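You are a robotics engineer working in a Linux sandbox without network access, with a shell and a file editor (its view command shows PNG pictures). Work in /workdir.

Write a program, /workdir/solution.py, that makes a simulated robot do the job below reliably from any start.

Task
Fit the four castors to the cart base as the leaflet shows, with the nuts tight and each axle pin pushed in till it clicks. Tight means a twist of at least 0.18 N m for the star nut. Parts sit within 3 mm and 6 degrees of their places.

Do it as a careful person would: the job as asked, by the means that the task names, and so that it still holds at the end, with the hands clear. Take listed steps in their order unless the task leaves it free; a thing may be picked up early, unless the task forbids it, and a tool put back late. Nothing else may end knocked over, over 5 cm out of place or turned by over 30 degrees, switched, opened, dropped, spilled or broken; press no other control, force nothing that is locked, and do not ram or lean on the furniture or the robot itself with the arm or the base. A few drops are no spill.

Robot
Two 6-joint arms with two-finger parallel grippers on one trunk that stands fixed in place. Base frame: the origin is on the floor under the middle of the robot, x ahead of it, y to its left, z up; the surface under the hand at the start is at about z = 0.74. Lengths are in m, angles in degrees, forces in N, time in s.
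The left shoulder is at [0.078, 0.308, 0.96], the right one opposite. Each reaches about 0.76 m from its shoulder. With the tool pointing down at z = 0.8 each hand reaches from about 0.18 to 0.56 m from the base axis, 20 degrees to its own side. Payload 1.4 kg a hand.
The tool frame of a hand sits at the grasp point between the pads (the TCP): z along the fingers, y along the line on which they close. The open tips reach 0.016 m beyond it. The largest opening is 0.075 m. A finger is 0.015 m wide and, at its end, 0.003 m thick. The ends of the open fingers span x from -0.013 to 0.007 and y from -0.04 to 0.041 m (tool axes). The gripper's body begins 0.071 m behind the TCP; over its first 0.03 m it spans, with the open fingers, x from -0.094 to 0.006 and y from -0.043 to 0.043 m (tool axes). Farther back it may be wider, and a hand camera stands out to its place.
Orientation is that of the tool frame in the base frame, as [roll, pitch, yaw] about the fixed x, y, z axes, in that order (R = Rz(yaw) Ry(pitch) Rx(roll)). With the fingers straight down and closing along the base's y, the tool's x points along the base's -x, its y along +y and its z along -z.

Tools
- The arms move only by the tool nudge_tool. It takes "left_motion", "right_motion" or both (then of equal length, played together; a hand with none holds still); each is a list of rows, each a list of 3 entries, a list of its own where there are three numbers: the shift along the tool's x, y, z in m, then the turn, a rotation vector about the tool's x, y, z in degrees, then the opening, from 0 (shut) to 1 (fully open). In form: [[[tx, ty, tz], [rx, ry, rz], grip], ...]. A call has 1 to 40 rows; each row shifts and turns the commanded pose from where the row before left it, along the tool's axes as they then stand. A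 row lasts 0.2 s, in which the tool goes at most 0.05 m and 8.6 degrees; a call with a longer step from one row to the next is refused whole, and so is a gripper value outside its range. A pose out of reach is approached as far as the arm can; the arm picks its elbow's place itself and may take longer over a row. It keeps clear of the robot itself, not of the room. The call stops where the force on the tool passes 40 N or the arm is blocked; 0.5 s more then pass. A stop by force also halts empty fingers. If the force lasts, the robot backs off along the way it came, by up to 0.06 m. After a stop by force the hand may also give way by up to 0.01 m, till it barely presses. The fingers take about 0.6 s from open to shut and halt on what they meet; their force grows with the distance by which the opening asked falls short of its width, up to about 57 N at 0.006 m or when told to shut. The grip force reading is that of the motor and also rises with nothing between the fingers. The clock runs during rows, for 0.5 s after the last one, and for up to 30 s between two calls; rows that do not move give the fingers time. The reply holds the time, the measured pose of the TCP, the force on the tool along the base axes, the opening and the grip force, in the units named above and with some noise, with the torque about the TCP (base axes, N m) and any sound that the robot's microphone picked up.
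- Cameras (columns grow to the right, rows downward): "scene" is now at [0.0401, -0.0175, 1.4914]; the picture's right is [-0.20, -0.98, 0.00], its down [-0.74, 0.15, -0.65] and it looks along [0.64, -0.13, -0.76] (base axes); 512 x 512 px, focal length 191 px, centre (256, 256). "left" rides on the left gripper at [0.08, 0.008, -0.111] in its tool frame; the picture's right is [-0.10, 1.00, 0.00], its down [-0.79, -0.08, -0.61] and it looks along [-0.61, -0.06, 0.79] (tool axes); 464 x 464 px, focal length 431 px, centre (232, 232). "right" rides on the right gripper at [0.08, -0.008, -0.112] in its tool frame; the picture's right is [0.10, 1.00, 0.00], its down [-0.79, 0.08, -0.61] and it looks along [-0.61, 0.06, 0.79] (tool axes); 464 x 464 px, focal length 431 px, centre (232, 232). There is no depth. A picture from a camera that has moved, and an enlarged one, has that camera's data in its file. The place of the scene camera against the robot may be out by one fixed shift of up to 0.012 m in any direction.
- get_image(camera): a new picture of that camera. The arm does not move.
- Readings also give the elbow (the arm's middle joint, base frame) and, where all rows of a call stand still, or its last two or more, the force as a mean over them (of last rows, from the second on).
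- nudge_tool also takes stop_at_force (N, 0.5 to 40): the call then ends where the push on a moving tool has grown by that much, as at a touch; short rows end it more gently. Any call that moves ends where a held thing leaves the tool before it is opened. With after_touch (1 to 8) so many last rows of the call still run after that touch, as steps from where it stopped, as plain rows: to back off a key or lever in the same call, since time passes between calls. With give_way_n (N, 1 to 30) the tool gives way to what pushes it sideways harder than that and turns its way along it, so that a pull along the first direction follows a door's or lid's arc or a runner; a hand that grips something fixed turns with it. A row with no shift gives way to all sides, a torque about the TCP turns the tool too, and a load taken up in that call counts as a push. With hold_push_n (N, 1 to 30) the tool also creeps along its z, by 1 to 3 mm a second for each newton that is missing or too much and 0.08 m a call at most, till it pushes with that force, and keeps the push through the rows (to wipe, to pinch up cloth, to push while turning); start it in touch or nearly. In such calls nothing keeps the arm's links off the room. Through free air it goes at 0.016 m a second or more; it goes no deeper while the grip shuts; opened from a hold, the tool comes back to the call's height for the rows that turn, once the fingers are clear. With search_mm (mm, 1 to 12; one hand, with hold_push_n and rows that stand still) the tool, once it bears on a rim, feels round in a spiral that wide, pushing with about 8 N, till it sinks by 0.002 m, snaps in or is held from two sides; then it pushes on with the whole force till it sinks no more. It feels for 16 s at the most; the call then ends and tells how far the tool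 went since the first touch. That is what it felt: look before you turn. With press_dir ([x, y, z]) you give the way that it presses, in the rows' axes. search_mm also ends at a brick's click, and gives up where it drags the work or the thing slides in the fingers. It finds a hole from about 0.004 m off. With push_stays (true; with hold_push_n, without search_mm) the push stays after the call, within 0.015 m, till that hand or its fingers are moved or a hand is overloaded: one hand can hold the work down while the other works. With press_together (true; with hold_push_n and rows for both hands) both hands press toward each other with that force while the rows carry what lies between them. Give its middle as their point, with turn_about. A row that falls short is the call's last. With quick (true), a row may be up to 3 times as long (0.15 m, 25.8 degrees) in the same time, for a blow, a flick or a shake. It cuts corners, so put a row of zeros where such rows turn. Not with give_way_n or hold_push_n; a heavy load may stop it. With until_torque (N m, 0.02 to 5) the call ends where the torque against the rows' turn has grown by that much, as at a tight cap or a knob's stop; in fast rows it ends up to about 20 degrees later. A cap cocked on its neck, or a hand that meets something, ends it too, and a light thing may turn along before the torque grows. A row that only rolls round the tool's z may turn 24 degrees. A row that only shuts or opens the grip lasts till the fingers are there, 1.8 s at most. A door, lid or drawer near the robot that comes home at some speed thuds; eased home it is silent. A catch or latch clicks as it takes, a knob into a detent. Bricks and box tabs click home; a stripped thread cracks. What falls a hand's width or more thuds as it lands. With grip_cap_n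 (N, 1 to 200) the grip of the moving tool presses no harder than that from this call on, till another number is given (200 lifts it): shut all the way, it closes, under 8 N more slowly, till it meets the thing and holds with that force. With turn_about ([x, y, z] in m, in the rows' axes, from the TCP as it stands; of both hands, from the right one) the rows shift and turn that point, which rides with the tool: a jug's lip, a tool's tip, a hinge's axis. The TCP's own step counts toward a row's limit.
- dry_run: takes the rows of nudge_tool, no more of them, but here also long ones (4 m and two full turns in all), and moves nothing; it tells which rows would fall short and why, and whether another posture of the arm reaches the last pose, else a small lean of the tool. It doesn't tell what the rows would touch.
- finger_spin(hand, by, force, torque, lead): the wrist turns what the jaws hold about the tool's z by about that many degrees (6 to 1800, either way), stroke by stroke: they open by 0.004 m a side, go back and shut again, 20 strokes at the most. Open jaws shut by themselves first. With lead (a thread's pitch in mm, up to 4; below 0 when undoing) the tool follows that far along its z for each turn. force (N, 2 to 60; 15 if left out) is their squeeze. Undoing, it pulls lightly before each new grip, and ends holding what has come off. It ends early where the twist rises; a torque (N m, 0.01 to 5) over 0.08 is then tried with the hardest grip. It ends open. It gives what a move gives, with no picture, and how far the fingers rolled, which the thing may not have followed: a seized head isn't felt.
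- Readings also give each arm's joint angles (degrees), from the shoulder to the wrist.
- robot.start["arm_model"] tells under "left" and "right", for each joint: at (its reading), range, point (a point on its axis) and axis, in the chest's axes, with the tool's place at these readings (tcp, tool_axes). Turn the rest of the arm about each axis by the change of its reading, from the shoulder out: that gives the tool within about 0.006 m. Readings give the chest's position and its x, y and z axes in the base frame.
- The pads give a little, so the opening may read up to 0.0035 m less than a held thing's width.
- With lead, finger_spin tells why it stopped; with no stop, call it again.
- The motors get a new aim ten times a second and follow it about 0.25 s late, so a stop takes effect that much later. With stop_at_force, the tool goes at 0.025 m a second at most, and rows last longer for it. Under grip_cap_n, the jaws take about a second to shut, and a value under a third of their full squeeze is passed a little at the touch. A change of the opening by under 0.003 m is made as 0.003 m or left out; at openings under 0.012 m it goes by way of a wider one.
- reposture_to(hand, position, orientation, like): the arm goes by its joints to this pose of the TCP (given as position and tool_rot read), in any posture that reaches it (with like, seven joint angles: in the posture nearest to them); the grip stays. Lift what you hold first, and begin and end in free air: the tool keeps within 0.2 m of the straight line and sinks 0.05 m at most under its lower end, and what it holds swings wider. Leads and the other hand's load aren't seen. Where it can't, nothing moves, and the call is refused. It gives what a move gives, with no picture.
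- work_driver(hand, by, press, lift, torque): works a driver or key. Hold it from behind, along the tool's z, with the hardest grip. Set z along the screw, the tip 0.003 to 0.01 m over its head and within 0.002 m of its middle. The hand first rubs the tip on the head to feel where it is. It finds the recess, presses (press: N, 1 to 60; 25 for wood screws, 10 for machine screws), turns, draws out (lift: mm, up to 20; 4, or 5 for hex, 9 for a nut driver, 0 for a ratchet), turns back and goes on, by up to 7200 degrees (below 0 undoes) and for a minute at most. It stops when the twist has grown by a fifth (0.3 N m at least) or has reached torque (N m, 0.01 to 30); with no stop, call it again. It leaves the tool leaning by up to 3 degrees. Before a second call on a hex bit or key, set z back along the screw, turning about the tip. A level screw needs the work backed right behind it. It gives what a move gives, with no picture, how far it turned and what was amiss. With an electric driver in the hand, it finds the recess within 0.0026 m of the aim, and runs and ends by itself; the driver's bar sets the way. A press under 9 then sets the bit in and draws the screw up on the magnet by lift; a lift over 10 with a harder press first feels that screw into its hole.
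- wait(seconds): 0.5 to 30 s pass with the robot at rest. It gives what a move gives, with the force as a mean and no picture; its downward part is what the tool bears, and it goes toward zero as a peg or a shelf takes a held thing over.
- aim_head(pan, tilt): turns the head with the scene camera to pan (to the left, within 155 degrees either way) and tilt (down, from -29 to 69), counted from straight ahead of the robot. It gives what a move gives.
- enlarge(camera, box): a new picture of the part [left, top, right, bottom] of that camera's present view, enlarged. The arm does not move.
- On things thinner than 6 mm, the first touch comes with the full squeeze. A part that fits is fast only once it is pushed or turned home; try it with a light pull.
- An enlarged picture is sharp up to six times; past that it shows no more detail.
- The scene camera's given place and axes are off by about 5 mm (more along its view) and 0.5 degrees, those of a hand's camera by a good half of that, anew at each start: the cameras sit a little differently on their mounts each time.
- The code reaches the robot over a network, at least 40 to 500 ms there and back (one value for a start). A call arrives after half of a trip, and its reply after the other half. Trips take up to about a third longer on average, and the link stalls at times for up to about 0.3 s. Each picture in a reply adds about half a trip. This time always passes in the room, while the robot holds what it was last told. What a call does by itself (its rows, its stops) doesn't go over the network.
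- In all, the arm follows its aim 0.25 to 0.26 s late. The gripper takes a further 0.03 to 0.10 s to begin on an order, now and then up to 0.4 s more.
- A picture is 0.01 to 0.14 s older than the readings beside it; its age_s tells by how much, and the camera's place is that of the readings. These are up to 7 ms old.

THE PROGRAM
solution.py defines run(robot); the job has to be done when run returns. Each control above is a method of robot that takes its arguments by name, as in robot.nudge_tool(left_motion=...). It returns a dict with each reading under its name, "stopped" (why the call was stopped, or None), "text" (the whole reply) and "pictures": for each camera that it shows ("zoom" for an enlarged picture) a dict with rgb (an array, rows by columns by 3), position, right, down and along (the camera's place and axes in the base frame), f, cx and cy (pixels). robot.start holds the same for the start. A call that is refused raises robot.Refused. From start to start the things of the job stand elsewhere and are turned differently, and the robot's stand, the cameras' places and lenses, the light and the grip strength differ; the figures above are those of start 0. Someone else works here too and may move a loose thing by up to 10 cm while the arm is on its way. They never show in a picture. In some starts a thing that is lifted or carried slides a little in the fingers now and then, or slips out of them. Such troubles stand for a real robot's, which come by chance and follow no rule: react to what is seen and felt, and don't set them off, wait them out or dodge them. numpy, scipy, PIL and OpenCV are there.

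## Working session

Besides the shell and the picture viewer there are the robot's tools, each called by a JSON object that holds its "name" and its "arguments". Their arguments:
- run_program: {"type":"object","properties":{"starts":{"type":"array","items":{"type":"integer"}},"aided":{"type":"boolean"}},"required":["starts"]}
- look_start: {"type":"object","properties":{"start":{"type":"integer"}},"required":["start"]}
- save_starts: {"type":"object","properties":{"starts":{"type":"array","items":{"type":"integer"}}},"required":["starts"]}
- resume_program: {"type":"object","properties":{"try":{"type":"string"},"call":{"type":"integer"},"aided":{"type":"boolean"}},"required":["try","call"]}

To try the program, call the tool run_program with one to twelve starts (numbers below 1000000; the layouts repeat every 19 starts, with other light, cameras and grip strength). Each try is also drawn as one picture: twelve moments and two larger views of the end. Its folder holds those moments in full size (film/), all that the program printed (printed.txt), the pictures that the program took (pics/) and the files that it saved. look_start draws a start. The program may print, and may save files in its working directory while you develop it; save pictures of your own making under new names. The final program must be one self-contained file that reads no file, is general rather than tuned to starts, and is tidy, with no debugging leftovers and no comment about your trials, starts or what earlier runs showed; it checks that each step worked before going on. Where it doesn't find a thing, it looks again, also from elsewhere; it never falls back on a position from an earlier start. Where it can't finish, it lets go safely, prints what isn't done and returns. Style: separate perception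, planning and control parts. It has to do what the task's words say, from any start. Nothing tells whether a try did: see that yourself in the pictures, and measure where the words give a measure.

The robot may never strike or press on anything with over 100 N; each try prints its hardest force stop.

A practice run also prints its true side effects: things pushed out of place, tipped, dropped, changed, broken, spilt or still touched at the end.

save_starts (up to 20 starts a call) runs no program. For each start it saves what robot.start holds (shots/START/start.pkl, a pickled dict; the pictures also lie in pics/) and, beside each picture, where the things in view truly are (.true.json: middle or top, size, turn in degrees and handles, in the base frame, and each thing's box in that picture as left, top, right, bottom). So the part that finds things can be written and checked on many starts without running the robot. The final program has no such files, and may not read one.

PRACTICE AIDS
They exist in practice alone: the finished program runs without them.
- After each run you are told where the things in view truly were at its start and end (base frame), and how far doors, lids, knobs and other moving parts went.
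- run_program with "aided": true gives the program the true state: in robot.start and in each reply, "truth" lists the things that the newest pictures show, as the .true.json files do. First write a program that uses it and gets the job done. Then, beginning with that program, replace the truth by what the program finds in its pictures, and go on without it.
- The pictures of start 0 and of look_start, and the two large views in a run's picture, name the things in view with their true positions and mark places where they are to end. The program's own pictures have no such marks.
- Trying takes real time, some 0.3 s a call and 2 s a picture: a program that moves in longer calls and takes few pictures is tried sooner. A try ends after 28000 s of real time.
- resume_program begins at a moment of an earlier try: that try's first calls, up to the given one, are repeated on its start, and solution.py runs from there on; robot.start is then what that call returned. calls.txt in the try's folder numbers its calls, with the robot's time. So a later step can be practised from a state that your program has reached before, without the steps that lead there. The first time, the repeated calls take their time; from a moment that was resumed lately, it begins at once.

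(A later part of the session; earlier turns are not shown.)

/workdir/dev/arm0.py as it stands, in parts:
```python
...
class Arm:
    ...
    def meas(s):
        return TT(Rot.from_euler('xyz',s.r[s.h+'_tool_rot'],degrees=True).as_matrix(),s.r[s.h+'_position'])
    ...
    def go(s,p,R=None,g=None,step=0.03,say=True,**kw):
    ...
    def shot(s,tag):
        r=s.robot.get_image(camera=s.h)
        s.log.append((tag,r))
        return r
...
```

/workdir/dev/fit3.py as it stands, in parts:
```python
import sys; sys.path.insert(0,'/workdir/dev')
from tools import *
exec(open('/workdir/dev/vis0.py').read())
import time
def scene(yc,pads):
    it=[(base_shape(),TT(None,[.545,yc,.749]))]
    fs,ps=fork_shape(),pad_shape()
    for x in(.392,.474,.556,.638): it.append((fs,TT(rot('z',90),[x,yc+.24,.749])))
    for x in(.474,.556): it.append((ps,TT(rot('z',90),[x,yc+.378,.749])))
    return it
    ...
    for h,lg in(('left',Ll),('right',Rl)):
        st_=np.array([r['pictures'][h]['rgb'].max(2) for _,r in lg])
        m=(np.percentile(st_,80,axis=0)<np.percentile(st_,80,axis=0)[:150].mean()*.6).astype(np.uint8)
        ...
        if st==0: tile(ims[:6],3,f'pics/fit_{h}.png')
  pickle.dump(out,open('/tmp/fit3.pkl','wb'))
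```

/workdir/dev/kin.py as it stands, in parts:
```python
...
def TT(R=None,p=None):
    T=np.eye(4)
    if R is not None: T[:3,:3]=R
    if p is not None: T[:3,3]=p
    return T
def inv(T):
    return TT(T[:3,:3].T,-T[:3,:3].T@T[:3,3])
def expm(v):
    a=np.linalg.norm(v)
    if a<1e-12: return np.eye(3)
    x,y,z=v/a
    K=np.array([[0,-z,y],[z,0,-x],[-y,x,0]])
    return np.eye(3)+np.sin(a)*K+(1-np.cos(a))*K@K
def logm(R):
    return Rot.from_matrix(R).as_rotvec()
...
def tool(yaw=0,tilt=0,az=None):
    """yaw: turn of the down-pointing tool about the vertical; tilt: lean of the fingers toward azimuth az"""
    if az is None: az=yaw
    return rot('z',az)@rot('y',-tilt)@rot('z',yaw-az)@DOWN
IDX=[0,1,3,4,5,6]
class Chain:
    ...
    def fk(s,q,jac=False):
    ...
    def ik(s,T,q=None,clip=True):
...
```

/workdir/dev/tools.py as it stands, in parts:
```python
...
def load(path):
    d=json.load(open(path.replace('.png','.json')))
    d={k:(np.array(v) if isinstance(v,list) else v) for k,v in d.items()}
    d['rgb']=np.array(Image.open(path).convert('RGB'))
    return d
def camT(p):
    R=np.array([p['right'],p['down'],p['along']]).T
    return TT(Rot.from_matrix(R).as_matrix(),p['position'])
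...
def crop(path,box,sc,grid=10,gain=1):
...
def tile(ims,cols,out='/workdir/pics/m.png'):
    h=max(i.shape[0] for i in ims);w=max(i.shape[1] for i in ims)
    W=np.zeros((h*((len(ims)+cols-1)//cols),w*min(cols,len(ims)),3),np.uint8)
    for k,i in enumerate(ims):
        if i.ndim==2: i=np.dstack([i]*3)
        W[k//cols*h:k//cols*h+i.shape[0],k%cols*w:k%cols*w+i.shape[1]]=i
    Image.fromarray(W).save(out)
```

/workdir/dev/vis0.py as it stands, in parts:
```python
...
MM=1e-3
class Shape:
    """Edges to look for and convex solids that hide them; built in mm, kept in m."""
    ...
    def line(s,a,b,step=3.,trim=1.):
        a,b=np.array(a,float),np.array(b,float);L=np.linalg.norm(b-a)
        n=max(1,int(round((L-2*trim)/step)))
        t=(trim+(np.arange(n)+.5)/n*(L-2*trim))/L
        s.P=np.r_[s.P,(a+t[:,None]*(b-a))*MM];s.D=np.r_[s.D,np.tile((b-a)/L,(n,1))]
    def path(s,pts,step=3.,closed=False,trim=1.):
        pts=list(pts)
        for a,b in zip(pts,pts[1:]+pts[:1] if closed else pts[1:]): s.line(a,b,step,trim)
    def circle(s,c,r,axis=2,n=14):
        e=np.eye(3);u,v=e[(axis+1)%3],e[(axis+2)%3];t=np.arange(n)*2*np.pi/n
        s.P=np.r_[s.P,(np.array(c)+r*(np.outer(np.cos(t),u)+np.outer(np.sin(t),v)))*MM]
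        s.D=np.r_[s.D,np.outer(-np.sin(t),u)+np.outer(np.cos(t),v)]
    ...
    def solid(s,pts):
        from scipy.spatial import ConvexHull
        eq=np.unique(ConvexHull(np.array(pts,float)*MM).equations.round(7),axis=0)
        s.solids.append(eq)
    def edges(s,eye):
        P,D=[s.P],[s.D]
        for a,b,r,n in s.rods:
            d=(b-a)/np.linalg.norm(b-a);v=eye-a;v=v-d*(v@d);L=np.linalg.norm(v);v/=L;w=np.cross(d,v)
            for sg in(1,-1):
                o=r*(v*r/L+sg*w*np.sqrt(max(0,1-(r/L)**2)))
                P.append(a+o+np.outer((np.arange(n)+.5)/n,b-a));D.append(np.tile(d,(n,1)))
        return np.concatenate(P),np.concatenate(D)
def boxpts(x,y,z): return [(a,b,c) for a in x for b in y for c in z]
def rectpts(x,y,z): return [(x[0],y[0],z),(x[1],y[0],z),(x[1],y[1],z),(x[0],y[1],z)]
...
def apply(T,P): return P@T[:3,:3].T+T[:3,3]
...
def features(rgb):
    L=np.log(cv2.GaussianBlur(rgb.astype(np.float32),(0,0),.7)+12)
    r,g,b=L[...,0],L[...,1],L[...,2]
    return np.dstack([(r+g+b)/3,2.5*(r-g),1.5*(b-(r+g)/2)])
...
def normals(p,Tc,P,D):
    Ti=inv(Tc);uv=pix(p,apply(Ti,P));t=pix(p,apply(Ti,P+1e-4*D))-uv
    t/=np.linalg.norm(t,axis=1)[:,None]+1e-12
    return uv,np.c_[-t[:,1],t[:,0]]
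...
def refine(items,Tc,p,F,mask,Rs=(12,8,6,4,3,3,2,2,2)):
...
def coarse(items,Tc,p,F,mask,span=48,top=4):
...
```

```bash
cd /workdir; cat > dev/fitgeo.py <<'E'
import sys; sys.path.insert(0,'/workdir/dev')
from tools import *
exec(open('/workdir/dev/vis0.py').read())
def base2(H,hs,hp,sx,sy,py,lx,ly,r):
    s=Shape()
    def ln(a,b,n):
        s.line(a,b,np.linalg.norm(np.subtract(a,b))/n,0)
    c=rectpts((-lx,lx),(-ly,ly),H-.4)
    for a,b in zip(c,c[1:]+c[:1]): ln(a,b,50)
    c=rectpts((-lx,lx),(-ly,ly),.4)
    for a,b in zip(c,c[1:]+c[:1]): ln(a,b,20)
    s.solid(boxpts((-lx,lx),(-ly,ly),(0.4,H-.4)))
    for a in(1,-1):
        for b in(1,-1):
            s.rods.append((np.array((a*sx,b*sy,H+1))*MM,np.array((a*sx,b*sy,H+19))*MM,r*MM,12))
            s.rods.append((np.array((a*sx,b*py,H+1))*MM,np.array((a*sx,b*py,H+8))*MM,r*MM,6))
    return s
G=dict(H=24.3,hs=22,hp=11,sx=78,sy=67.5,py=127.5,lx=101.6,ly=151.6,r=3)
out=pickle.load(open('/tmp/fit3.pkl','rb'))
from fit3 import scene
views=[]
for (st,h),(start,res) in out.items():
    yc=-.08 if st in(0,19) else -.03
    st_=np.array([r['pictures'][h]['rgb'].max(2) for r,*_ in res])
    m=(np.percentile(st_,80,axis=0)<np.percentile(st_,80,axis=0)[:150].mean()*.6).astype(np.uint8);m[:120]=0
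    mask=cv2.dilate(cv2.morphologyEx(m,cv2.MORPH_CLOSE,np.ones((15,15))),np.ones((9,9)))>0
    for r,T,sc,cov in res:
        p=r['pictures'][h];F=features(p['rgb']);it=scene(yc,None);it[0]=(base2(**G),it[0][1])
        c=[refine(it,T,p,F,mask) for T in coarse(it,camT(p),p,F,mask)]
        T,sc,cov,_=max(c,key=lambda c:c[1])
        views.append(dict(st=st,h=h,r=r,p=p,F=F.astype(np.float16),T=T,mask=mask,it=it,sc=sc))
names=['H','sx','sy','py','lx','ly','r']
for rep in range(3):
    A=np.zeros((7,7));b=np.zeros(7)
    B0=base2(**G);Bs=[base2(**{**G,n:G[n]+.1}) for n in names]
    for v in views:
        v['it'][0]=(B0,v['it'][0][1]);p=v['p'];F=v['F'].astype(np.float32)
        v['T'],v['sc'],v['cov'],(P,D,e,w)=refine(v['it'],v['T'],p,F,v['mask'],(3,2,2))
        W=v['it'][0][1];eye=apply(inv(W),v['T'][:3,3]);P0=apply(W,B0.edges(eye)[0])
        from scipy.spatial import cKDTree
        d,k=cKDTree(P0).query(P);on=d<1e-4
        uv,n=normals(p,v['T'],P,D);Ti=inv(v['T']);Y=apply(Ti,P);f=p['f']
        g=np.c_[n*f/Y[:,2:],-f*(n*Y[:,:2]).sum(1)/Y[:,2]**2];J=-np.c_[g,np.cross(Y,g)]
        Jg=np.array([on*(((apply(W,B.edges(eye)[0])-P0)[k]@Ti[:3,:3].T)*g).sum(1)/.1 for B in Bs]).T
        ww=w/(1+(e/.6)**2)**2
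        Hp=np.linalg.inv(J.T@(J*ww[:,None])+np.eye(6)*10);C=Jg.T@(J*ww[:,None])
        A+=Jg.T@(Jg*ww[:,None])-C@Hp@C.T;b+=Jg.T@(ww*e)-C@Hp@(J.T@(ww*e))
    x=np.linalg.solve(A,b)*1.5
    for n,dx in zip(names,x): G[n]+=dx
    print({k:round(float(v),2) for k,v in G.items()},np.mean([v['sc'] for v in views]))
pickle.dump([{k:v[k] for k in('st','h','r','T','cov','sc')} for v in views],open('/tmp/views.pkl','wb'))
E
time python3 dev/fitgeo.py
```

```text
{'H': 24.79, 'hs': 22.0, 'hp': 11.0, 'sx': 78.08, 'sy': 67.36, 'py': 127.39, 'lx': 101.7, 'ly': 151.83, 'r': 2.91} 0.5652467775222241
{'H': 25.0, 'hs': 22.0, 'hp': 11.0, 'sx': 78.1, 'sy': 67.25, 'py': 127.28, 'lx': 101.76, 'ly': 151.98, 'r': 2.86} 0.5821597484838215
{'H': 25.13, 'hs': 22.0, 'hp': 11.0, 'sx': 78.1, 'sy': 67.16, 'py': 127.2, 'lx': 101.81, 'ly': 152.09, 'r': 2.83} 0.5909745078530385
real	0m51.858s
user	0m48.937s
sys	0m3.109s
```

```bash
cd /workdir; cat > dev/errmodel.py <<'E'
import sys; sys.path.insert(0,'/workdir/dev')
from tools import *
views=pickle.load(open('/tmp/views.pkl','rb'))
out=pickle.load(open('/tmp/fit3.pkl','rb'))
def readT(r,h): return TT(Rot.from_euler('xyz',r[h+'_tool_rot'],degrees=True).as_matrix(),r[h+'_position'])
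def grav(C,q):
    # torque per joint of point masses
    R=np.eye(3);t=np.zeros(3);P=[];A=[]
    for i in range(6):
        P.append(R@C.P[i]+t);A.append(R@C.A[i]);Ri=expm(C.A[i]*(q[i]-C.q0[i]));t=t+R@(C.P[i]-Ri@C.P[i]);R=R@Ri
    T=TT(R,t)@C.T0
    ms=[(1,1.2,(P[1]+P[2])/2),(2,.9,(P[2]+P[3])/2),(3,.45,(P[3]+P[4])/2),(4,.4,P[5]),(5,.6,T[:3,3]+T[:3,:3]@[-.04,0,-.1]),(5,.1,T[:3,3]+T[:3,:3]@[.07,0,-.11])]
    return np.array([sum(A[j]@np.cross(x-P[j],[0,0,-9.8*m]) for k,m,x in ms if k>=j) for j in range(6)])
if __name__=='__main__':
 for (st,h),(start,_) in out.items():
    C=Chain(start['arm_model'][h],np.array([0,0,.96]))
    V=[v for v in views if v['st']==st and v['h']==h]
    rows=[]
    for v in V:
        r=v['r'];Tr=readT(r,h);q,_=C.ik(Tr,np.radians(np.array(r[h+'_joint angles'])[IDX]),False)
        Tc=camT(r['pictures'][h]);E=inv(Tc)@v['T'];y=np.r_[E[:3,3],logm(E[:3,:3])]
        _,J=C.fk(q,True);J=np.r_[J[:3]+np.cross(J[3:].T,Tc[:3,3]-Tr[:3,3]).T,J[3:]];J=np.r_[Tc[:3,:3].T@J[:3],Tc[:3,:3].T@J[3:]]
        rows.append((y,J,grav(C,q),v['cov']+np.diag([.0003**2]*3+[.0005**2]*3),q,Tc,Tr))
    print(st,h)
    for name,fn,pr in (('offs+cam',lambda J,g,q:np.c_[J,np.eye(6)],[.03]*6+[.002]*3+[.005]*3),
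                    ('+flex',lambda J,g,q:np.c_[J,np.eye(6),(J*g)[:,1:]],[.03]*6+[.002]*3+[.005]*3+[.02]*5),
                    ('+sign',lambda J,g,q:np.c_[J,np.eye(6),(J*g)[:,1:],(J*np.tanh(g/.03))[:,3:]],[.03]*6+[.002]*3+[.005]*3+[.02]*5+[.01]*3),
                    ('+gain',lambda J,g,q:np.c_[J,np.eye(6),(J*g)[:,1:],(J*np.tanh(g/.03))[:,3:],J*(q-C.q0)],[.03]*6+[.002]*3+[.005]*3+[.02]*5+[.01]*3+[.02]*6)):
        w=np.ones(len(rows))
        for it in range(6):
            H=np.diag(1/np.array(pr)**2);b=0
            for wi,(y,J,g,cov,q,_,_) in zip(w,rows):
                A=fn(J,g,q);Wi=np.linalg.inv(cov)*wi;H=H+A.T@Wi@A;b=b+A.T@Wi@y
            x=np.linalg.solve(H,b)
            e=np.array([y-fn(J,g,q)@x for y,J,g,cov,q,_,_ in rows]);chi=np.array([ei@np.linalg.inv(r[3])@ei for ei,r in zip(e,rows)])
            w=1/(1+chi/np.median(chi)/2)
        # error at a point 0.2 m ahead of the camera
        ep=e[:,:3]+np.cross(e[:,3:],[0,0,.22])
        print('  ',name,'chi',np.median(chi).round(0),'pt',(np.median(np.abs(ep),0)*1e3).round(1),'rot',np.degrees(np.median(np.abs(e[:,3:]),0)).round(2),'offs',np.degrees(x[:6]).round(1),'cam',(x[6:9]*1e3).round(1),np.degrees(x[9:12]).round(1),np.degrees(x[12:]).round(2))
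E
python3 dev/errmodel.py
```

```text
Traceback (most recent call last):
  File "/workdir/dev/errmodel.py", line 20, in <module>
    r=v['r'];Tr=readT(r,h);q,_=C.ik(Tr,np.radians(np.array(r[h+'_joint angles'])[IDX]),False)
                ~~~~~^^^^^
  File "/workdir/dev/errmodel.py", line 5, in readT
    def readT(r,h): return TT(Rot.from_euler('xyz',r[h+'_tool_rot'],degrees=True).as_matrix(),r[h+'_position'])
                                                   ~^^^^^^^^^^^^^^^
KeyError: 'left_tool_rot'
```

```bash
cd /workdir; python3 - <<'E'
import re
s=open('dev/errmodel.py').read()
s=s.replace("Tr=readT(r,h);q,_=C.ik(Tr,np.radians(np.array(r[h+'_joint angles'])[IDX]),False)","Tr=camT(r['pictures'][h])@inv(inv(C.T0)@camT(start['pictures'][h]));q,_=C.ik(Tr)")
open('dev/errmodel.py','w').write(s)
E
python3 dev/errmodel.py; python3 - <<'E'
import sys; sys.path.insert(0,'/workdir/dev')
from tools import *
for st in range(4):
    s=pickle.load(open(f'/workdir/shots/{st}/start.pkl','rb'))
    for h in('left','right'):
        C=Chain(s['arm_model'][h],np.array([0,0,.96]));M=inv(C.T0)@camT(s['pictures'][h]);print(h,M[:3,3],M[:3,:3].T.ravel())
E
```

```text
0 left
   offs+cam chi 160.0 pt [1.7 2.5 1.9] rot [0.19 0.23 0.11] offs [-0.2  1.6 -3.4  4.5  0.7 -1.8] cam [-0.5 -0.4  8.6] [ 0.4 -0.   0.1] []
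   +flex chi 151.0 pt [1.5 1.7 1.6] rot [0.37 0.19 0.15] offs [-0.2  2.7  0.8  4.   0.8 -1.8] cam [-0.5  0.6  6.1] [ 0.1 -0.1 -0. ] [-0.04 -0.9   1.56 -2.65 -2.31]
   +sign chi 134.0 pt [1.5 1.9 1.3] rot [0.29 0.27 0.14] offs [-0.2  2.8  0.5  3.7  0.8 -1.8] cam [-0.5  1.6  5.1] [ 0.3 -0.1  0. ] [-0.05 -0.8   1.26 -5.46 -1.    0.09  0.59 -0.07]
   +gain chi 92.0 pt [1.1 1.2 1.3] rot [0.22 0.21 0.17] offs [ 0.7  0.4 -1.   4.8  0.9 -1.8] cam [-0.2  1.2  3.8] [ 0.2 -0.2 -0. ] [ 0.29 -0.59  1.65 -2.24 -0.78  0.01  0.25  0.12 -1.11 -0.72  1.66  1.59  0.02  0.12]
0 right
   offs+cam chi 30.0 pt [0.8 0.7 0.6] rot [0.2  0.17 0.07] offs [ 0.1  0.6 -0.3 -0.1  0.3 -2. ] cam [-1.  -1.1 -4.2] [-0.3 -0.  -0. ] []
   +flex chi 29.0 pt [0.8 0.7 0.6] rot [0.2  0.18 0.07] offs [ 0.1  0.6  0.3 -0.1  0.3 -1.9] cam [-1.  -1.2 -4.1] [-0.3 -0.1 -0.1] [ 0.   -0.11  0.34 -0.2  -1.  ]
   +sign chi 29.0 pt [0.7 0.7 0.6] rot [0.17 0.15 0.06] offs [ 0.1  0.5  0.5 -0.1  0.3 -1.9] cam [-1.  -1.6 -3.6] [-0.3 -0.1 -0.1] [ 0.01 -0.17  0.42  0.95 -0.8   0.01 -0.23 -0.02]
   +gain chi 18.0 pt [0.5 0.7 0.6] rot [0.25 0.14 0.08] offs [ 0.3 -0.6  1.2 -0.1  0.3 -1.9] cam [-0.7 -1.2 -4.1] [-0.3 -0.1 -0.1] [ 0.16 -0.32  0.52  1.14  0.43  0.02 -0.15 -0.29 -0.87 -0.86  0.12  0.11 -0.11 -0.05]
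15 left
   offs+cam chi 86.0 pt [1.3 1.7 0.6] rot [0.16 0.3  0.29] offs [ 0.4 -0.4  1.5 -2.1  0.5  0.9] cam [ 1.7 -0.3 -2.1] [-0.5  0.  -0.1] []
   +flex chi 39.0 pt [0.6 0.9 0.9] rot [0.17 0.18 0.17] offs [ 0.4 -3.7  1.9 -1.9  0.5  1. ] cam [ 1.3 -3.2  3.6] [-0.   0.2  0. ] [ 0.2   0.04  0.4   2.22 -0.14]
   +sign chi 35.0 pt [0.5 0.9 0.9] rot [0.19 0.18 0.19] offs [ 0.4 -3.7  1.8 -2.   0.5  1. ] cam [ 1.3 -3.   3.4] [0.  0.2 0. ] [ 0.2   0.06  0.4   1.66 -0.46 -0.04  0.12  0.02]
   +gain chi 33.0 pt [0.4 0.9 0.8] rot [0.18 0.16 0.19] offs [ 0.3 -3.   3.  -2.2  0.5  0.9] cam [ 1.3 -2.4  3.3] [-0.1  0.2  0. ] [ 0.14 -0.15  0.48 -0.2  -0.64 -0.02  0.16  0.16  0.12 -0.17 -0.49 -0.17 -0.78  0.11]
15 right
   offs+cam chi 26.0 pt [1.1 0.8 1.2] rot [0.19 0.18 0.1 ] offs [-0.6  1.5 -1.1  0.9 -1.4 -3.8] cam [-0.5  3.9  0.5] [-0.2 -0.1 -0.2] []
   +flex chi 26.0 pt [0.9 0.6 0.7] rot [0.26 0.15 0.13] offs [-0.6  1.9 -1.3  1.  -1.5 -3.8] cam [-0.4  3.1  1.4] [-0.2 -0.2 -0.2] [-0.05  0.    0.51  0.06 -0.47]
   +sign chi 26.0 pt [0.9 0.6 0.7] rot [0.26 0.14 0.13] offs [-0.6  1.9 -1.3  0.9 -1.5 -3.8] cam [-0.4  3.2  1.4] [-0.2 -0.2 -0.2] [-0.05  0.01  0.52 -0.02  0.13 -0.01  0.02 -0.05]
   +gain chi 23.0 pt [0.7 0.7 0.5] rot [0.27 0.17 0.09] offs [ 0.1  2.1 -1.4  0.5 -1.4 -3.7] cam [-0.2  3.8  0.6] [-0.2 -0.1 -0.2] [-0.01  0.03 -0.11  1.11  0.71  0.04  0.04 -0.24 -0.57 -0.86 -0.64 -0.75  0.66 -0.09]
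11 left
   offs+cam chi 33.0 pt [0.7 0.7 0.6] rot [0.13 0.17 0.12] offs [-0.   0.1  0.1 -0.1 -0.6 -4.1] cam [0.6 3.3 0.7] [-0.2  0.   0.1] []
   +flex chi 29.0 pt [0.5 0.6 0.5] rot [0.16 0.14 0.09] offs [-0.1 -1.6  1.   0.1 -0.7 -4.1] cam [0.3 1.  4.1] [-0.   0.1  0.2] [ 0.11 -0.18  0.85  1.01 -0.26]
   +sign chi 25.0 pt [0.5 0.7 0.5] rot [0.15 0.13 0.1 ] offs [-0.  -1.5  0.7 -0.  -0.7 -4.1] cam [0.3 1.3 3.7] [0.  0.1 0.2] [ 0.1  -0.11  0.72  0.15 -0.86  0.03  0.21  0.03]
   +gain chi 16.0 pt [0.4 0.6 0.6] rot [0.1  0.13 0.14] offs [-0.1 -1.9  1.3 -0.1 -0.7 -4.1] cam [0.4 2.1 2.2] [-0.1  0.1  0.2] [ 0.2  -0.24  0.68 -0.35 -0.43 -0.    0.18 -0.08 -0.38 -0.82 -0.03  0.05 -0.75 -0.06]
11 right
   offs+cam chi 34.0 pt [1.  0.7 0.8] rot [0.18 0.24 0.08] offs [-0.  -0.7  2.2 -2.7 -1.2 -2. ] cam [ 1.1  2.1 -1.6] [-0.2 -0.1 -0.2] []
   +flex chi 30.0 pt [1.  0.6 0.8] rot [0.13 0.2  0.08] offs [-0.1 -1.9  2.2 -2.5 -1.3 -2. ] cam [1.4 0.9 0.4] [-0.  -0.2 -0.3] [ 0.08 -0.    0.23  1.04 -1.48]
   +sign chi 29.0 pt [1.  0.5 0.8] rot [0.14 0.2  0.08] offs [-0.1 -1.9  2.1 -2.5 -1.3 -2. ] cam [1.5 0.8 0.4] [-0.  -0.2 -0.3] [ 0.08  0.01  0.16  1.14 -1.43  0.03 -0.03 -0.01]
   +gain chi 20.0 pt [0.9 0.6 0.6] rot [0.23 0.21 0.08] offs [ 0.2 -0.3  1.1 -2.7 -1.3 -1.9] cam [1.4 0.6 0.7] [-0.1 -0.2 -0.3] [-0.13  0.19  0.14 -0.02 -0.85  0.03  0.06 -0.25 -0.17  0.71 -0.56 -0.15 -0.81 -0.15]
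19 left
   offs+cam chi 189.0 pt [1.4 2.3 1.7] rot [0.32 0.34 0.22] offs [-0.   1.3 -2.8  4.1  0.7 -1.7] cam [-0.1 -1.4  2.4] [0.3 0.4 0.3] []
   +flex chi 134.0 pt [1.4 1.6 1.5] rot [0.47 0.27 0.18] offs [-0.   1.9 -0.1  3.7  0.8 -1.7] cam [ 0.1 -0.6  0.8] [0.2 0.3 0.3] [-0.03 -0.57  1.21 -1.99 -1.71]
   +sign chi 96.0 pt [1.4 1.5 1.6] rot [0.43 0.34 0.19] offs [-0.   2.1 -0.3  3.5  0.9 -1.7] cam [0.1 0.2 0. ] [0.3 0.3 0.3] [-0.04 -0.5   1.04 -4.25 -0.8   0.02  0.49 -0.05]
   +gain chi 98.0 pt [0.9 1.4 1.3] rot [0.27 0.27 0.24] offs [-0.3 -0.5 -2.7  4.5  0.8 -1.6] cam [ 0.1 -0.2 -1.9] [0.2 0.3 0.3] [ 0.32 -0.19  1.46  0.12 -0.3  -0.06  0.12  0.22 -1.17 -0.57  1.74  1.54  0.8   0.2 ]
19 right
   offs+cam chi 26.0 pt [0.4 0.4 0.8] rot [0.27 0.21 0.09] offs [ 0.1  0.6 -0.2 -0.2  0.3 -1.8] cam [-0.1  0.4  4.9] [-0.2 -0.1 -0.2] []
   +flex chi 24.0 pt [0.5 0.4 0.8] rot [0.25 0.22 0.08] offs [ 0.   0.4  0.5 -0.2  0.3 -1.7] cam [-0.1  0.3  5.3] [-0.2 -0.2 -0.2] [ 0.01 -0.14  0.35 -0.02 -1.07]
   +sign chi 27.0 pt [0.6 0.4 0.8] rot [0.25 0.2  0.08] offs [ 0.   0.4  0.5 -0.2  0.3 -1.7] cam [-0.1 -0.   5.7] [-0.2 -0.2 -0.2] [ 0.02 -0.15  0.33  0.92 -1.07  0.05 -0.19 -0.01]
   +gain chi 24.0 pt [0.4 0.4 0.6] rot [0.22 0.17 0.13] offs [ 0.4 -0.4  2.1 -0.7  0.3 -1.7] cam [-0.   1.1  4.5] [-0.2 -0.2 -0.2] [ 0.16 -0.42  0.38  1.3   0.06  0.08 -0.12 -0.28 -0.85 -1.39 -0.43 -0.16  0.16 -0.09]
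left [ 0.0811  0.0077 -0.1103] [-0.0977  0.9952 -0.0006 -0.7866 -0.0776 -0.6126 -0.6097 -0.0594  0.7904]
right [ 0.0805 -0.0085 -0.1113] [ 0.0975  0.9952 -0.0007 -0.7867  0.0766 -0.6126 -0.6096  0.0603  0.7904]
left [ 0.081   0.0082 -0.1101] [-0.0971  0.9953 -0.0002 -0.7872 -0.0769 -0.6119 -0.6091 -0.0592  0.7909]
right [ 0.0809 -0.0079 -0.1114] [ 0.0977  0.9952 -0.0002 -0.787   0.0772 -0.6121 -0.6092  0.06    0.7907]
left [ 0.0794  0.0071 -0.1102] [-0.0957  0.9954  0.0005 -0.7868 -0.0754 -0.6126 -0.6098 -0.0591  0.7904]
right [ 0.0795 -0.008  -0.1112] [ 0.0992  0.9951  0.0007 -0.7864  0.0788 -0.6127 -0.6097  0.0602  0.7903]
left [ 0.0806  0.0088 -0.1097] [-0.0974  0.9952 -0.0012 -0.7875 -0.0778 -0.6113 -0.6085 -0.0587  0.7914]
right [ 0.0808 -0.0077 -0.1111] [ 0.0977  0.9952 -0.0014 -0.7875  0.0764 -0.6116 -0.6086  0.0608  0.7912]
```

```bash
cd /workdir; python3 - <<'E'
import pickle,glob
seen={}
for f in glob.glob('runs/00[456]*/log.pkl'):
    d=pickle.load(open(f,'rb'))
    for lg in d[-2:]:
        for _,r in lg:
            for t in r.get('truth',[]):
                seen.setdefault(t['name'],t)
for k,v in seen.items(): print(v)
E
cat > /tmp/m5.py <<'E'
import sys; sys.path.insert(0,'/workdir/dev')
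from tools import *
tile([crop('runs/005_start0/pics/041_zoom.png',(90,0,440,270),2,20,2.2),crop('runs/004_start0/pics/106_right.png',(160,45,335,205),3,10,1.8),crop('runs/004_start0/pics/103_right.png',(150,70,325,205),4,10,1.8),crop('runs/005_start0/pics/049_zoom.png',(50,50,400,310),2,20,2.5)],2)
E
python3 /tmp/m5.py
```

```text
{'name': 'cart base', 'centre': [0.545, -0.03, 0.773], 'size': [0.304, 0.204, 0.049], 'yaw': -90.0, 'tilt': 0, 'foot_top_z': [0.749, 0.798]}
{'name': 'bumper pad', 'centre': [0.392, 0.348, 0.753], 'size': [0.104, 0.05, 0.008], 'yaw': -90.0, 'tilt': 0, 'foot_top_z': [0.749, 0.757]}
{'name': 'castor fork', 'centre': [0.392, 0.21, 0.771], 'size': [0.104, 0.044, 0.036], 'yaw': -90.0, 'tilt': 90, 'foot_top_z': [0.749, 0.793]}
{'name': 'castor wheel', 'centre': [0.392, -0.251, 0.776], 'size': [0.054, 0.054, 0.02], 'yaw': -90.0, 'tilt': 90, 'foot_top_z': [0.747, 0.804]}
{'name': 'star nut', 'centre': [0.512, -0.469, 0.757], 'size': [0.028, 0.025, 0.016], 'yaw': -43.0, 'tilt': 0, 'foot_top_z': [0.749, 0.765]}
{'name': 'axle pin', 'centre': [0.397, -0.335, 0.763], 'size': [0.014, 0.014, 0.042], 'yaw': -90.0, 'tilt': 90, 'foot_top_z': [0.756, 0.771]}
{'name': 'castor kit board', 'centre': [0.515, -0.08, 0.753], 'size': [0.88, 0.35, 0.026], 'yaw': -90.0, 'tilt': 0, 'foot_top_z': [0.74, 0.766]}
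{'name': 'castor leaflet', 'centre': [0.857, -0.161, 0.873], 'size': [0.42, 0.193, 0.265], 'yaw': -81.0, 'tilt': 0, 'foot_top_z': [0.74, 1.005]}
```

View /workdir/pics/m.png

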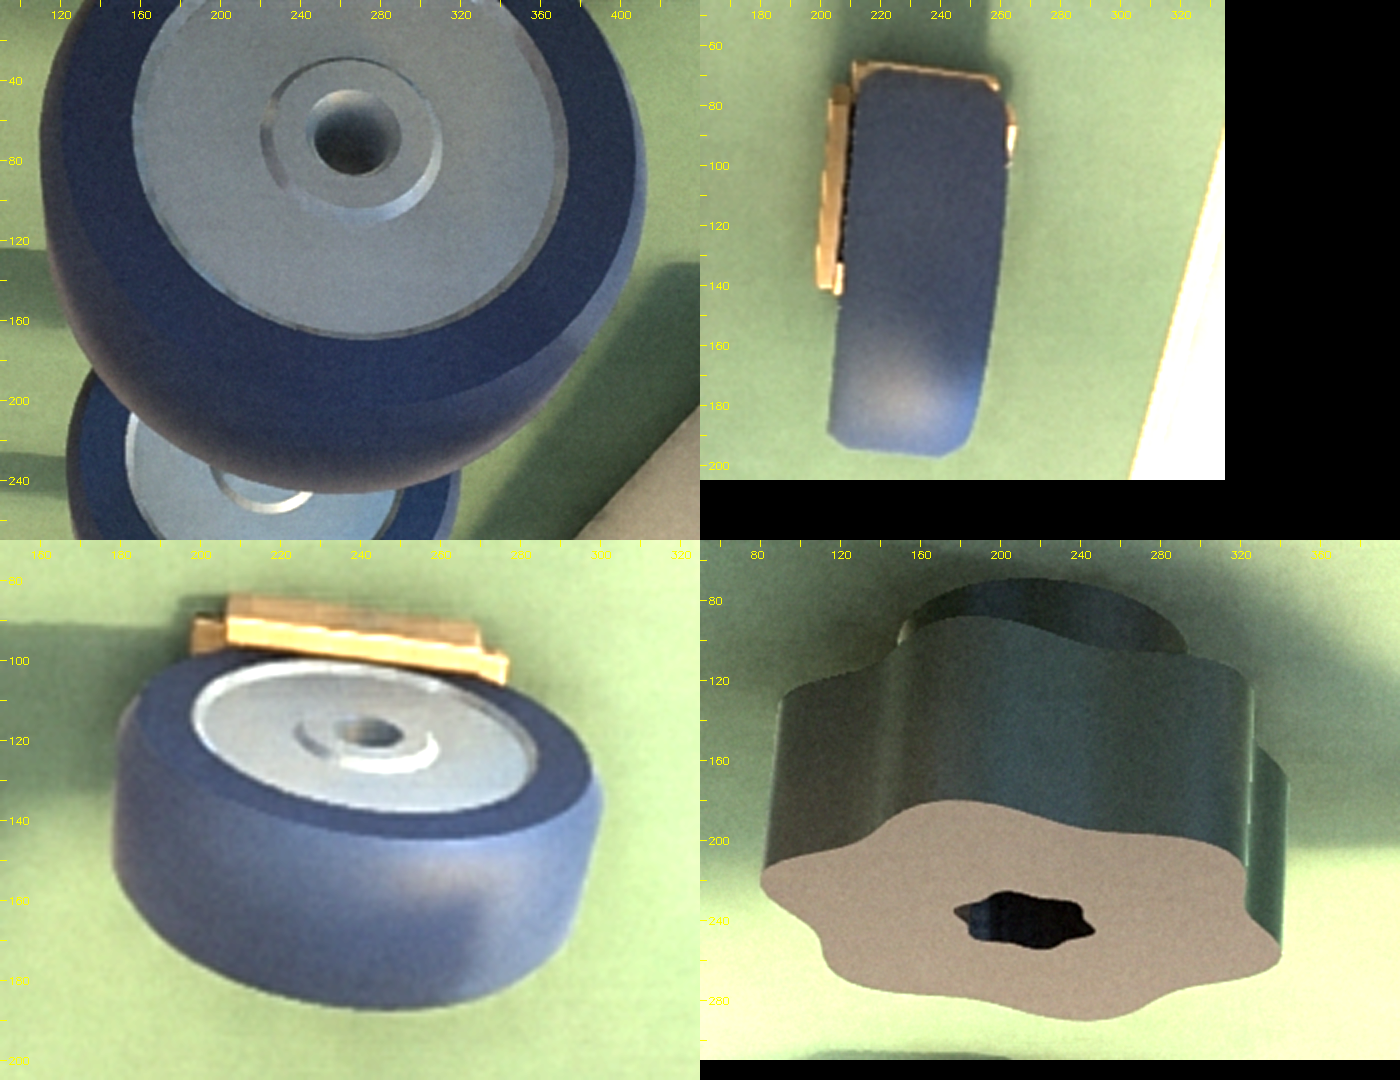

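```bash
cd /workdir
cat > dev/exp4.py <<'E'
def run(robot):
    L,R=Arm(robot,'left'),Arm(robot,'right')
    R.go([0.25,-0.45,0.93],tool(0),say=False)
    C=Chain(robot.start['arm_model']['left'],np.array([0,0,.96]))
    log=[]
    L.go([0.42,0.2,0.88],tool(0),say=False)
    L.go([0.48,0.08,0.85],tool(-90),say=False)
    q0,_=C.ik(L.cmd,np.radians(np.array(L.r['left_joint angles'])[IDX]))
    def seq(qs,tag):
        rows=[]
        for q in qs:
            T=C.fk(q);D=inv(L.cmd)@T;rows.append([D[:3,3].tolist(),np.degrees(logm(D[:3,:3])).tolist(),1]);L.cmd=T
        L.r=robot.nudge_tool(left_motion=rows);log.append((tag,qs[-1].copy(),L.r))
    q=q0.copy()
    for d in [1]*14+[-1]*24+[1]*20:
        q=q+np.radians(.1*d);seq([q],'ramp')
    for i in range(3):
        L.r=robot.wait(seconds=3);log.append(('wait',q.copy(),L.r))
    rng=np.random.default_rng(0)
    for i in range(30):
        q=q0+np.radians(rng.uniform(-1.5,1.5,6));seq([q],'jump')
    for i in range(12):
        q=q0+np.radians(rng.uniform(-2,2,6));seq([q],'pre')
        amp=np.radians([.6,.9,.9,.9,.9,.9])
        k=(1,2)[i%2]
        seq([q+amp*a*(-1)**n for n,a in enumerate(np.linspace(1.2,0,12)) for _ in range(k)],'dither%d'%k)
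    L.go([0.47,0.02,0.83],tool(-30,10),say=False)
    for g in(1,.75,.5,.3,.15,0):
        L.go(L.cmd[:3,3],g=g,say=False);L.go(L.cmd[:3,3],g=g,say=False);log.append(('gap',g,L.r));L.shot('gap')
    sc=robot.start['pictures']['scene'];P=np.array([.40,.06,1.0]);v=P-sc['position'];v/=np.linalg.norm(v)
    L.go([0.40,0.12,0.95],tool(-30,20),g=.5,say=False)
    for ax in (1,0):
        z=np.cross(v,[0,0,1.]);z/=np.linalg.norm(z)
        if ax==1: y=v;x=np.cross(y,z)
        else: x=v;y=np.cross(z,x)
        Rm=np.c_[x,y,z]
        L.go(P+[0,.05,0],Rm,g=.5,step=.02);p=L.meas()[:3,3]-Rm[:,2]*.04
        Y=np.array([sc['right'],sc['down'],sc['along']])@(p-sc['position']);u,w=256+sc['f']*Y[:2]/Y[2]
        r=robot.enlarge(camera='scene',box=[int(u-42),int(w-42),int(u+42),int(w+42)]);log.append(('side',L.r,r))
    pickle.dump((robot.start,log,L.log),open('log.pkl','wb'))
E
cat dev/kin.py dev/arm0.py dev/exp4.py > solution.py
```

```text
(no output)
```

{"name": "run_program", "arguments": {"starts": [0,15]}}

```text
start 0: the program ran to its end; ended at 189 s after 142 calls; force stops 0; side effects: none; picture: runs/007_start0/film.png
truly, at the start (base frame, m): cart base middle [0.545, -0.08, 0.773], turned -90.0 degrees; bumper pad middle [0.37, 0.287, 0.753], turned 104.0 degrees; castor fork middle [0.392, 0.16, 0.771], turned -90.0 degrees; castor wheel middle [0.392, -0.301, 0.776], turned -90.0 degrees; bumper pad middle [0.474, 0.298, 0.753], turned -90.0 degrees; castor fork middle [0.474, 0.16, 0.771], turned -90.0 degrees; castor wheel middle [0.474, -0.301, 0.776], turned -90.0 degrees; bumper pad middle [0.556, 0.298, 0.753], turned -90.0 degrees; castor fork middle [0.556, 0.16, 0.771], turned -90.0 degrees; castor wheel middle [0.556, -0.301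, 0.776], turned -90.0 degrees; bumper pad middle [0.638, 0.298, 0.753], turned -90.0 degrees; castor fork middle [0.638, 0.16, 0.771], turned -90.0 degrees; castor wheel middle [0.638, -0.301, 0.776], turned -90.0 degrees; axle pin middle [0.397, -0.385, 0.763], turned -90.0 degrees; axle pin middle [0.479, -0.385, 0.763], turned -90.0 degrees; axle pin middle [0.561, -0.385, 0.763], turned -90.0 degrees
truly, at the end (base frame, m): cart base middle [0.545, -0.08, 0.773], turned -90.0 degrees; bumper pad middle [0.37, 0.287, 0.753], turned 104.0 degrees; castor fork middle [0.392, 0.16, 0.771], turned -90.0 degrees; castor wheel middle [0.392, -0.301, 0.776], turned -90.0 degrees; bumper pad middle [0.474, 0.298, 0.753], turned -90.0 degrees; castor fork middle [0.474, 0.16, 0.771], turned -90.0 degrees; castor wheel middle [0.474, -0.301, 0.776], turned -90.0 degrees; bumper pad middle [0.556, 0.298, 0.753], turned -90.0 degrees; castor fork middle [0.556, 0.16, 0.771], turned -90.0 degrees; castor wheel middle [0.556, -0.301, 0.776], turned -90.0 degrees; bumper pad middle [0.638, 0.298, 0.753], turned -90.0 degrees; castor fork middle [0.638, 0.16, 0.771], turned -90.0 degrees; castor wheel middle [0.638, -0.301, 0.776], turned -90.0 degrees; star nut middle [0.465, -0.471, 0.757], turned 172.0 degrees; axle pin middle [0.397, -0.385, 0.763], turned -90.0 degrees; star nut middle [0.539, -0.462, 0.757], turned 37.0 degrees
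left go [0.4  0.11 1.  ] err [ 0.8 -0.7  2.4 -0.  -0.7  0.4] None F [-0.6, -0.3, 0.2] q [3.5, 16.4, 0.0, 134.8, -61.8, 16.1, 53.1] gap 0.0381
left go [0.4  0.11 1.  ] err [ 0.8  0.7 -3.1 -0.2  0.9 -0.2] None F [0.6, -0.2, -0.5] q [6.5, 5.1, 0.0, 147.8, -62.9, 18.6, -35.8] gap 0.0381

start 15: the program ran to its end; ended at 190 s after 142 calls; force stops 0; side effects: none; picture: runs/007_start15/film.png
truly, at the start (base frame, m): cart base middle [0.545, -0.03, 0.773], turned -90.0 degrees; bumper pad middle [0.36, 0.363, 0.753], turned 172.0 degrees; castor fork middle [0.392, 0.21, 0.771], turned -90.0 degrees; castor wheel middle [0.392, -0.251, 0.776], turned -90.0 degrees; bumper pad middle [0.474, 0.348, 0.753], turned -90.0 degrees; castor fork middle [0.474, 0.21, 0.771], turned -90.0 degrees; castor wheel middle [0.474, -0.251, 0.776], turned -90.0 degrees; bumper pad middle [0.556, 0.348, 0.753], turned -90.0 degrees; castor fork middle [0.556, 0.21, 0.771], turned -90.0 degrees; castor wheel middle [0.556, -0.251, 0.776], turned -90.0 degrees; bumper pad middle [0.638, 0.348, 0.753], turned -90.0 degrees; castor fork middle [0.638, 0.21, 0.771], turned -90.0 degrees; castor wheel middle [0.638, -0.251, 0.776], turned -90.0 degrees; star nut middle [0.4, -0.376, 0.757], turned -62.0 degrees; star nut middle [0.484, -0.376, 0.757], turned -143.0 degrees; axle pin middle [0.479, -0.335, 0.763], turned -90.0 degrees
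truly, at the end (base frame, m): cart base middle [0.545, -0.03, 0.773], turned -90.0 degrees; bumper pad middle [0.36, 0.363, 0.753], turned 172.0 degrees; castor fork middle [0.392, 0.21, 0.771], turned -90.0 degrees; castor wheel middle [0.392, -0.251, 0.776], turned -90.0 degrees; bumper pad middle [0.474, 0.348, 0.753], turned -90.0 degrees; castor fork middle [0.474, 0.21, 0.771], turned -90.0 degrees; castor wheel middle [0.474, -0.251, 0.776], turned -90.0 degrees; castor fork middle [0.556, 0.21, 0.771], turned -90.0 degrees; castor wheel middle [0.556, -0.251, 0.776], turned -90.0 degrees; bumper pad middle [0.638, 0.348, 0.753], turned -90.0 degrees; castor fork middle [0.638, 0.21, 0.771], turned -90.0 degrees; castor wheel middle [0.638, -0.251, 0.776], turned -90.0 degrees; star nut middle [0.4, -0.376, 0.757], turned -62.0 degrees; axle pin middle [0.397, -0.335, 0.763], turned -90.0 degrees; star nut middle [0.484, -0.376, 0.757], turned -143.0 degrees; axle pin middle [0.479, -0.335, 0.763], turned -90.0 degrees
left go [0.4  0.11 1.  ] err [ 1.9 -1.5  1.8  0.  -0.6  0.2] None F [1.0, -0.5, 0.1] q [3.6, 17.5, 0.0, 132.7, -60.5, 13.6, 50.8] gap 0.0381
left go [0.4  0.11 1.  ] err [ 0.7  0.6 -1.9 -0.4  0.6  0. ] None F [0.7, -0.5, -0.1] q [6.0, 6.4, 0.0, 146.9, -64.2, 15.8, -37.3] gap 0.0381
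```

```bash
cd /workdir; cat > /tmp/fr.py <<'E'
import sys; sys.path.insert(0,'/workdir/dev')
from tools import *
def qmeas(C,r,h):
    q=np.radians(np.array(r[h+'_joint angles'])[IDX]);T=TT(Rot.from_euler('xyz',r[h+'_tool_rot'],degrees=True).as_matrix(),r[h+'_position'])
    F,J=C.fk(q,True);e=np.r_[T[:3,3]-F[:3,3],logm(T[:3,:3]@F[:3,:3].T)];w=np.array([1/1e-4]*3+[1/6e-4]*3)
    A=np.r_[J*w[:,None],np.eye(6)/6e-4];return q+np.linalg.lstsq(A,np.r_[e*w,np.zeros(6)],rcond=None)[0]
if __name__=='__main__':
  np.set_printoptions(precision=2)
  for st in (0,15):
    start,log,_=pickle.load(open(f'runs/007_start{st}/log.pkl','rb'))
    C=Chain(start['arm_model']['left'],np.array([0,0,.96]))
    L=[(t,np.degrees(q),np.degrees(qmeas(C,r,'left')),r) for t,q,r in log if t not in('gap','side')]
    H=420;im=np.full((H*2,1500,3),255,np.uint8)
    for j in range(6):
        ox,oy=(j%3)*500,(j//3)*H+H//2
        cv2.line(im,(ox,oy),(ox+495,oy),(200,200,200))
        for k in(-1,1): cv2.line(im,(ox,oy+k*80),(ox+495,oy+k*80),(230,230,230))
        for i,(t,qc,qm,r) in enumerate(L[:61]):
            cv2.circle(im,(ox+8*i+5,int(oy-80*(qc[j]-L[0][1][j]))),2,(0,0,255),-1);cv2.circle(im,(ox+8*i+5,int(oy-80*(qm[j]-L[0][1][j]))),2,(255,0,0),-1)
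    Image.fromarray(im).resize((1125,630)).save(f'pics/fr{st}.png')
    E=np.array([(qm-qc) for t,qc,qm,r in L]);Q=np.array([qm for t,qc,qm,r in L]);tags=[l[0] for l in L]
    J=[i for i,t in enumerate(tags) if t in('jump','pre')]
    for j in range(6):
        dq=Q[J,j]-Q[np.array(J)-1,j];up=E[J,j][dq>.15];dn=E[J,j][dq<-.15]
        print(st,'J',j+1,'up %.2f+-%.2f down %.2f+-%.2f'%(up.mean(),up.std(),dn.mean(),dn.std()),'stuck',np.sort(E[J,j][np.abs(dq)<.08]))
    for k in('dither1','dither2'):
        D=E[[i for i,t in enumerate(tags) if t==k]];print(k,D.mean(0),D.std(0))
E
python3 /tmp/fr.py
```

```text
0 J 1 up -0.19+-0.12 down 0.24+-0.12 stuck [-0.25  0.    0.23]
0 J 2 up -0.62+-0.52 down 0.51+-0.34 stuck [-1.31 -1.04 -0.07 -0.04]
0 J 3 up 0.45+-0.57 down 0.61+-0.77 stuck [0.14 0.66]
0 J 4 up -0.45+-0.31 down -0.20+-0.39 stuck [-0.8]
0 J 5 up -0.28+-0.12 down 0.29+-0.13 stuck [-0.29 -0.26 -0.17  0.03  0.06  0.06  0.08  0.09  0.15  0.17]
0 J 6 up -0.23+-0.17 down 0.37+-0.21 stuck [-0.02  0.14  0.19  0.3 ]
dither1 [ 0.05 -0.12  0.94 -0.53  0.01  0.09] [0.05 0.13 0.62 0.38 0.06 0.11]
dither2 [ 0.02 -0.28  0.84 -0.34  0.06  0.07] [0.06 0.26 0.39 0.28 0.08 0.13]
15 J 1 up -0.15+-0.10 down 0.21+-0.10 stuck [0.01]
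15 J 2 up -0.44+-0.47 down 0.85+-0.43 stuck [-0.83 -0.62 -0.49 -0.41  0.02  0.07  0.13  0.65  1.11]
15 J 3 up -0.13+-0.75 down 0.24+-0.75 stuck [-0.08]
15 J 4 up -0.11+-0.46 down 0.03+-0.38 stuck [0.46]
15 J 5 up -0.33+-0.13 down 0.25+-0.12 stuck [-0.36 -0.05 -0.04 -0.04  0.03  0.04  0.07  0.28]
15 J 6 up -0.16+-0.17 down 0.38+-0.17 stuck [0.47]
dither1 [ 0.02  0.02  0.36 -0.1  -0.04  0.05] [0.07 0.24 0.21 0.3  0.09 0.1 ]
dither2 [0.03 0.03 0.21 0.03 0.02 0.14] [0.08 0.15 0.3  0.2  0.03 0.11]
```

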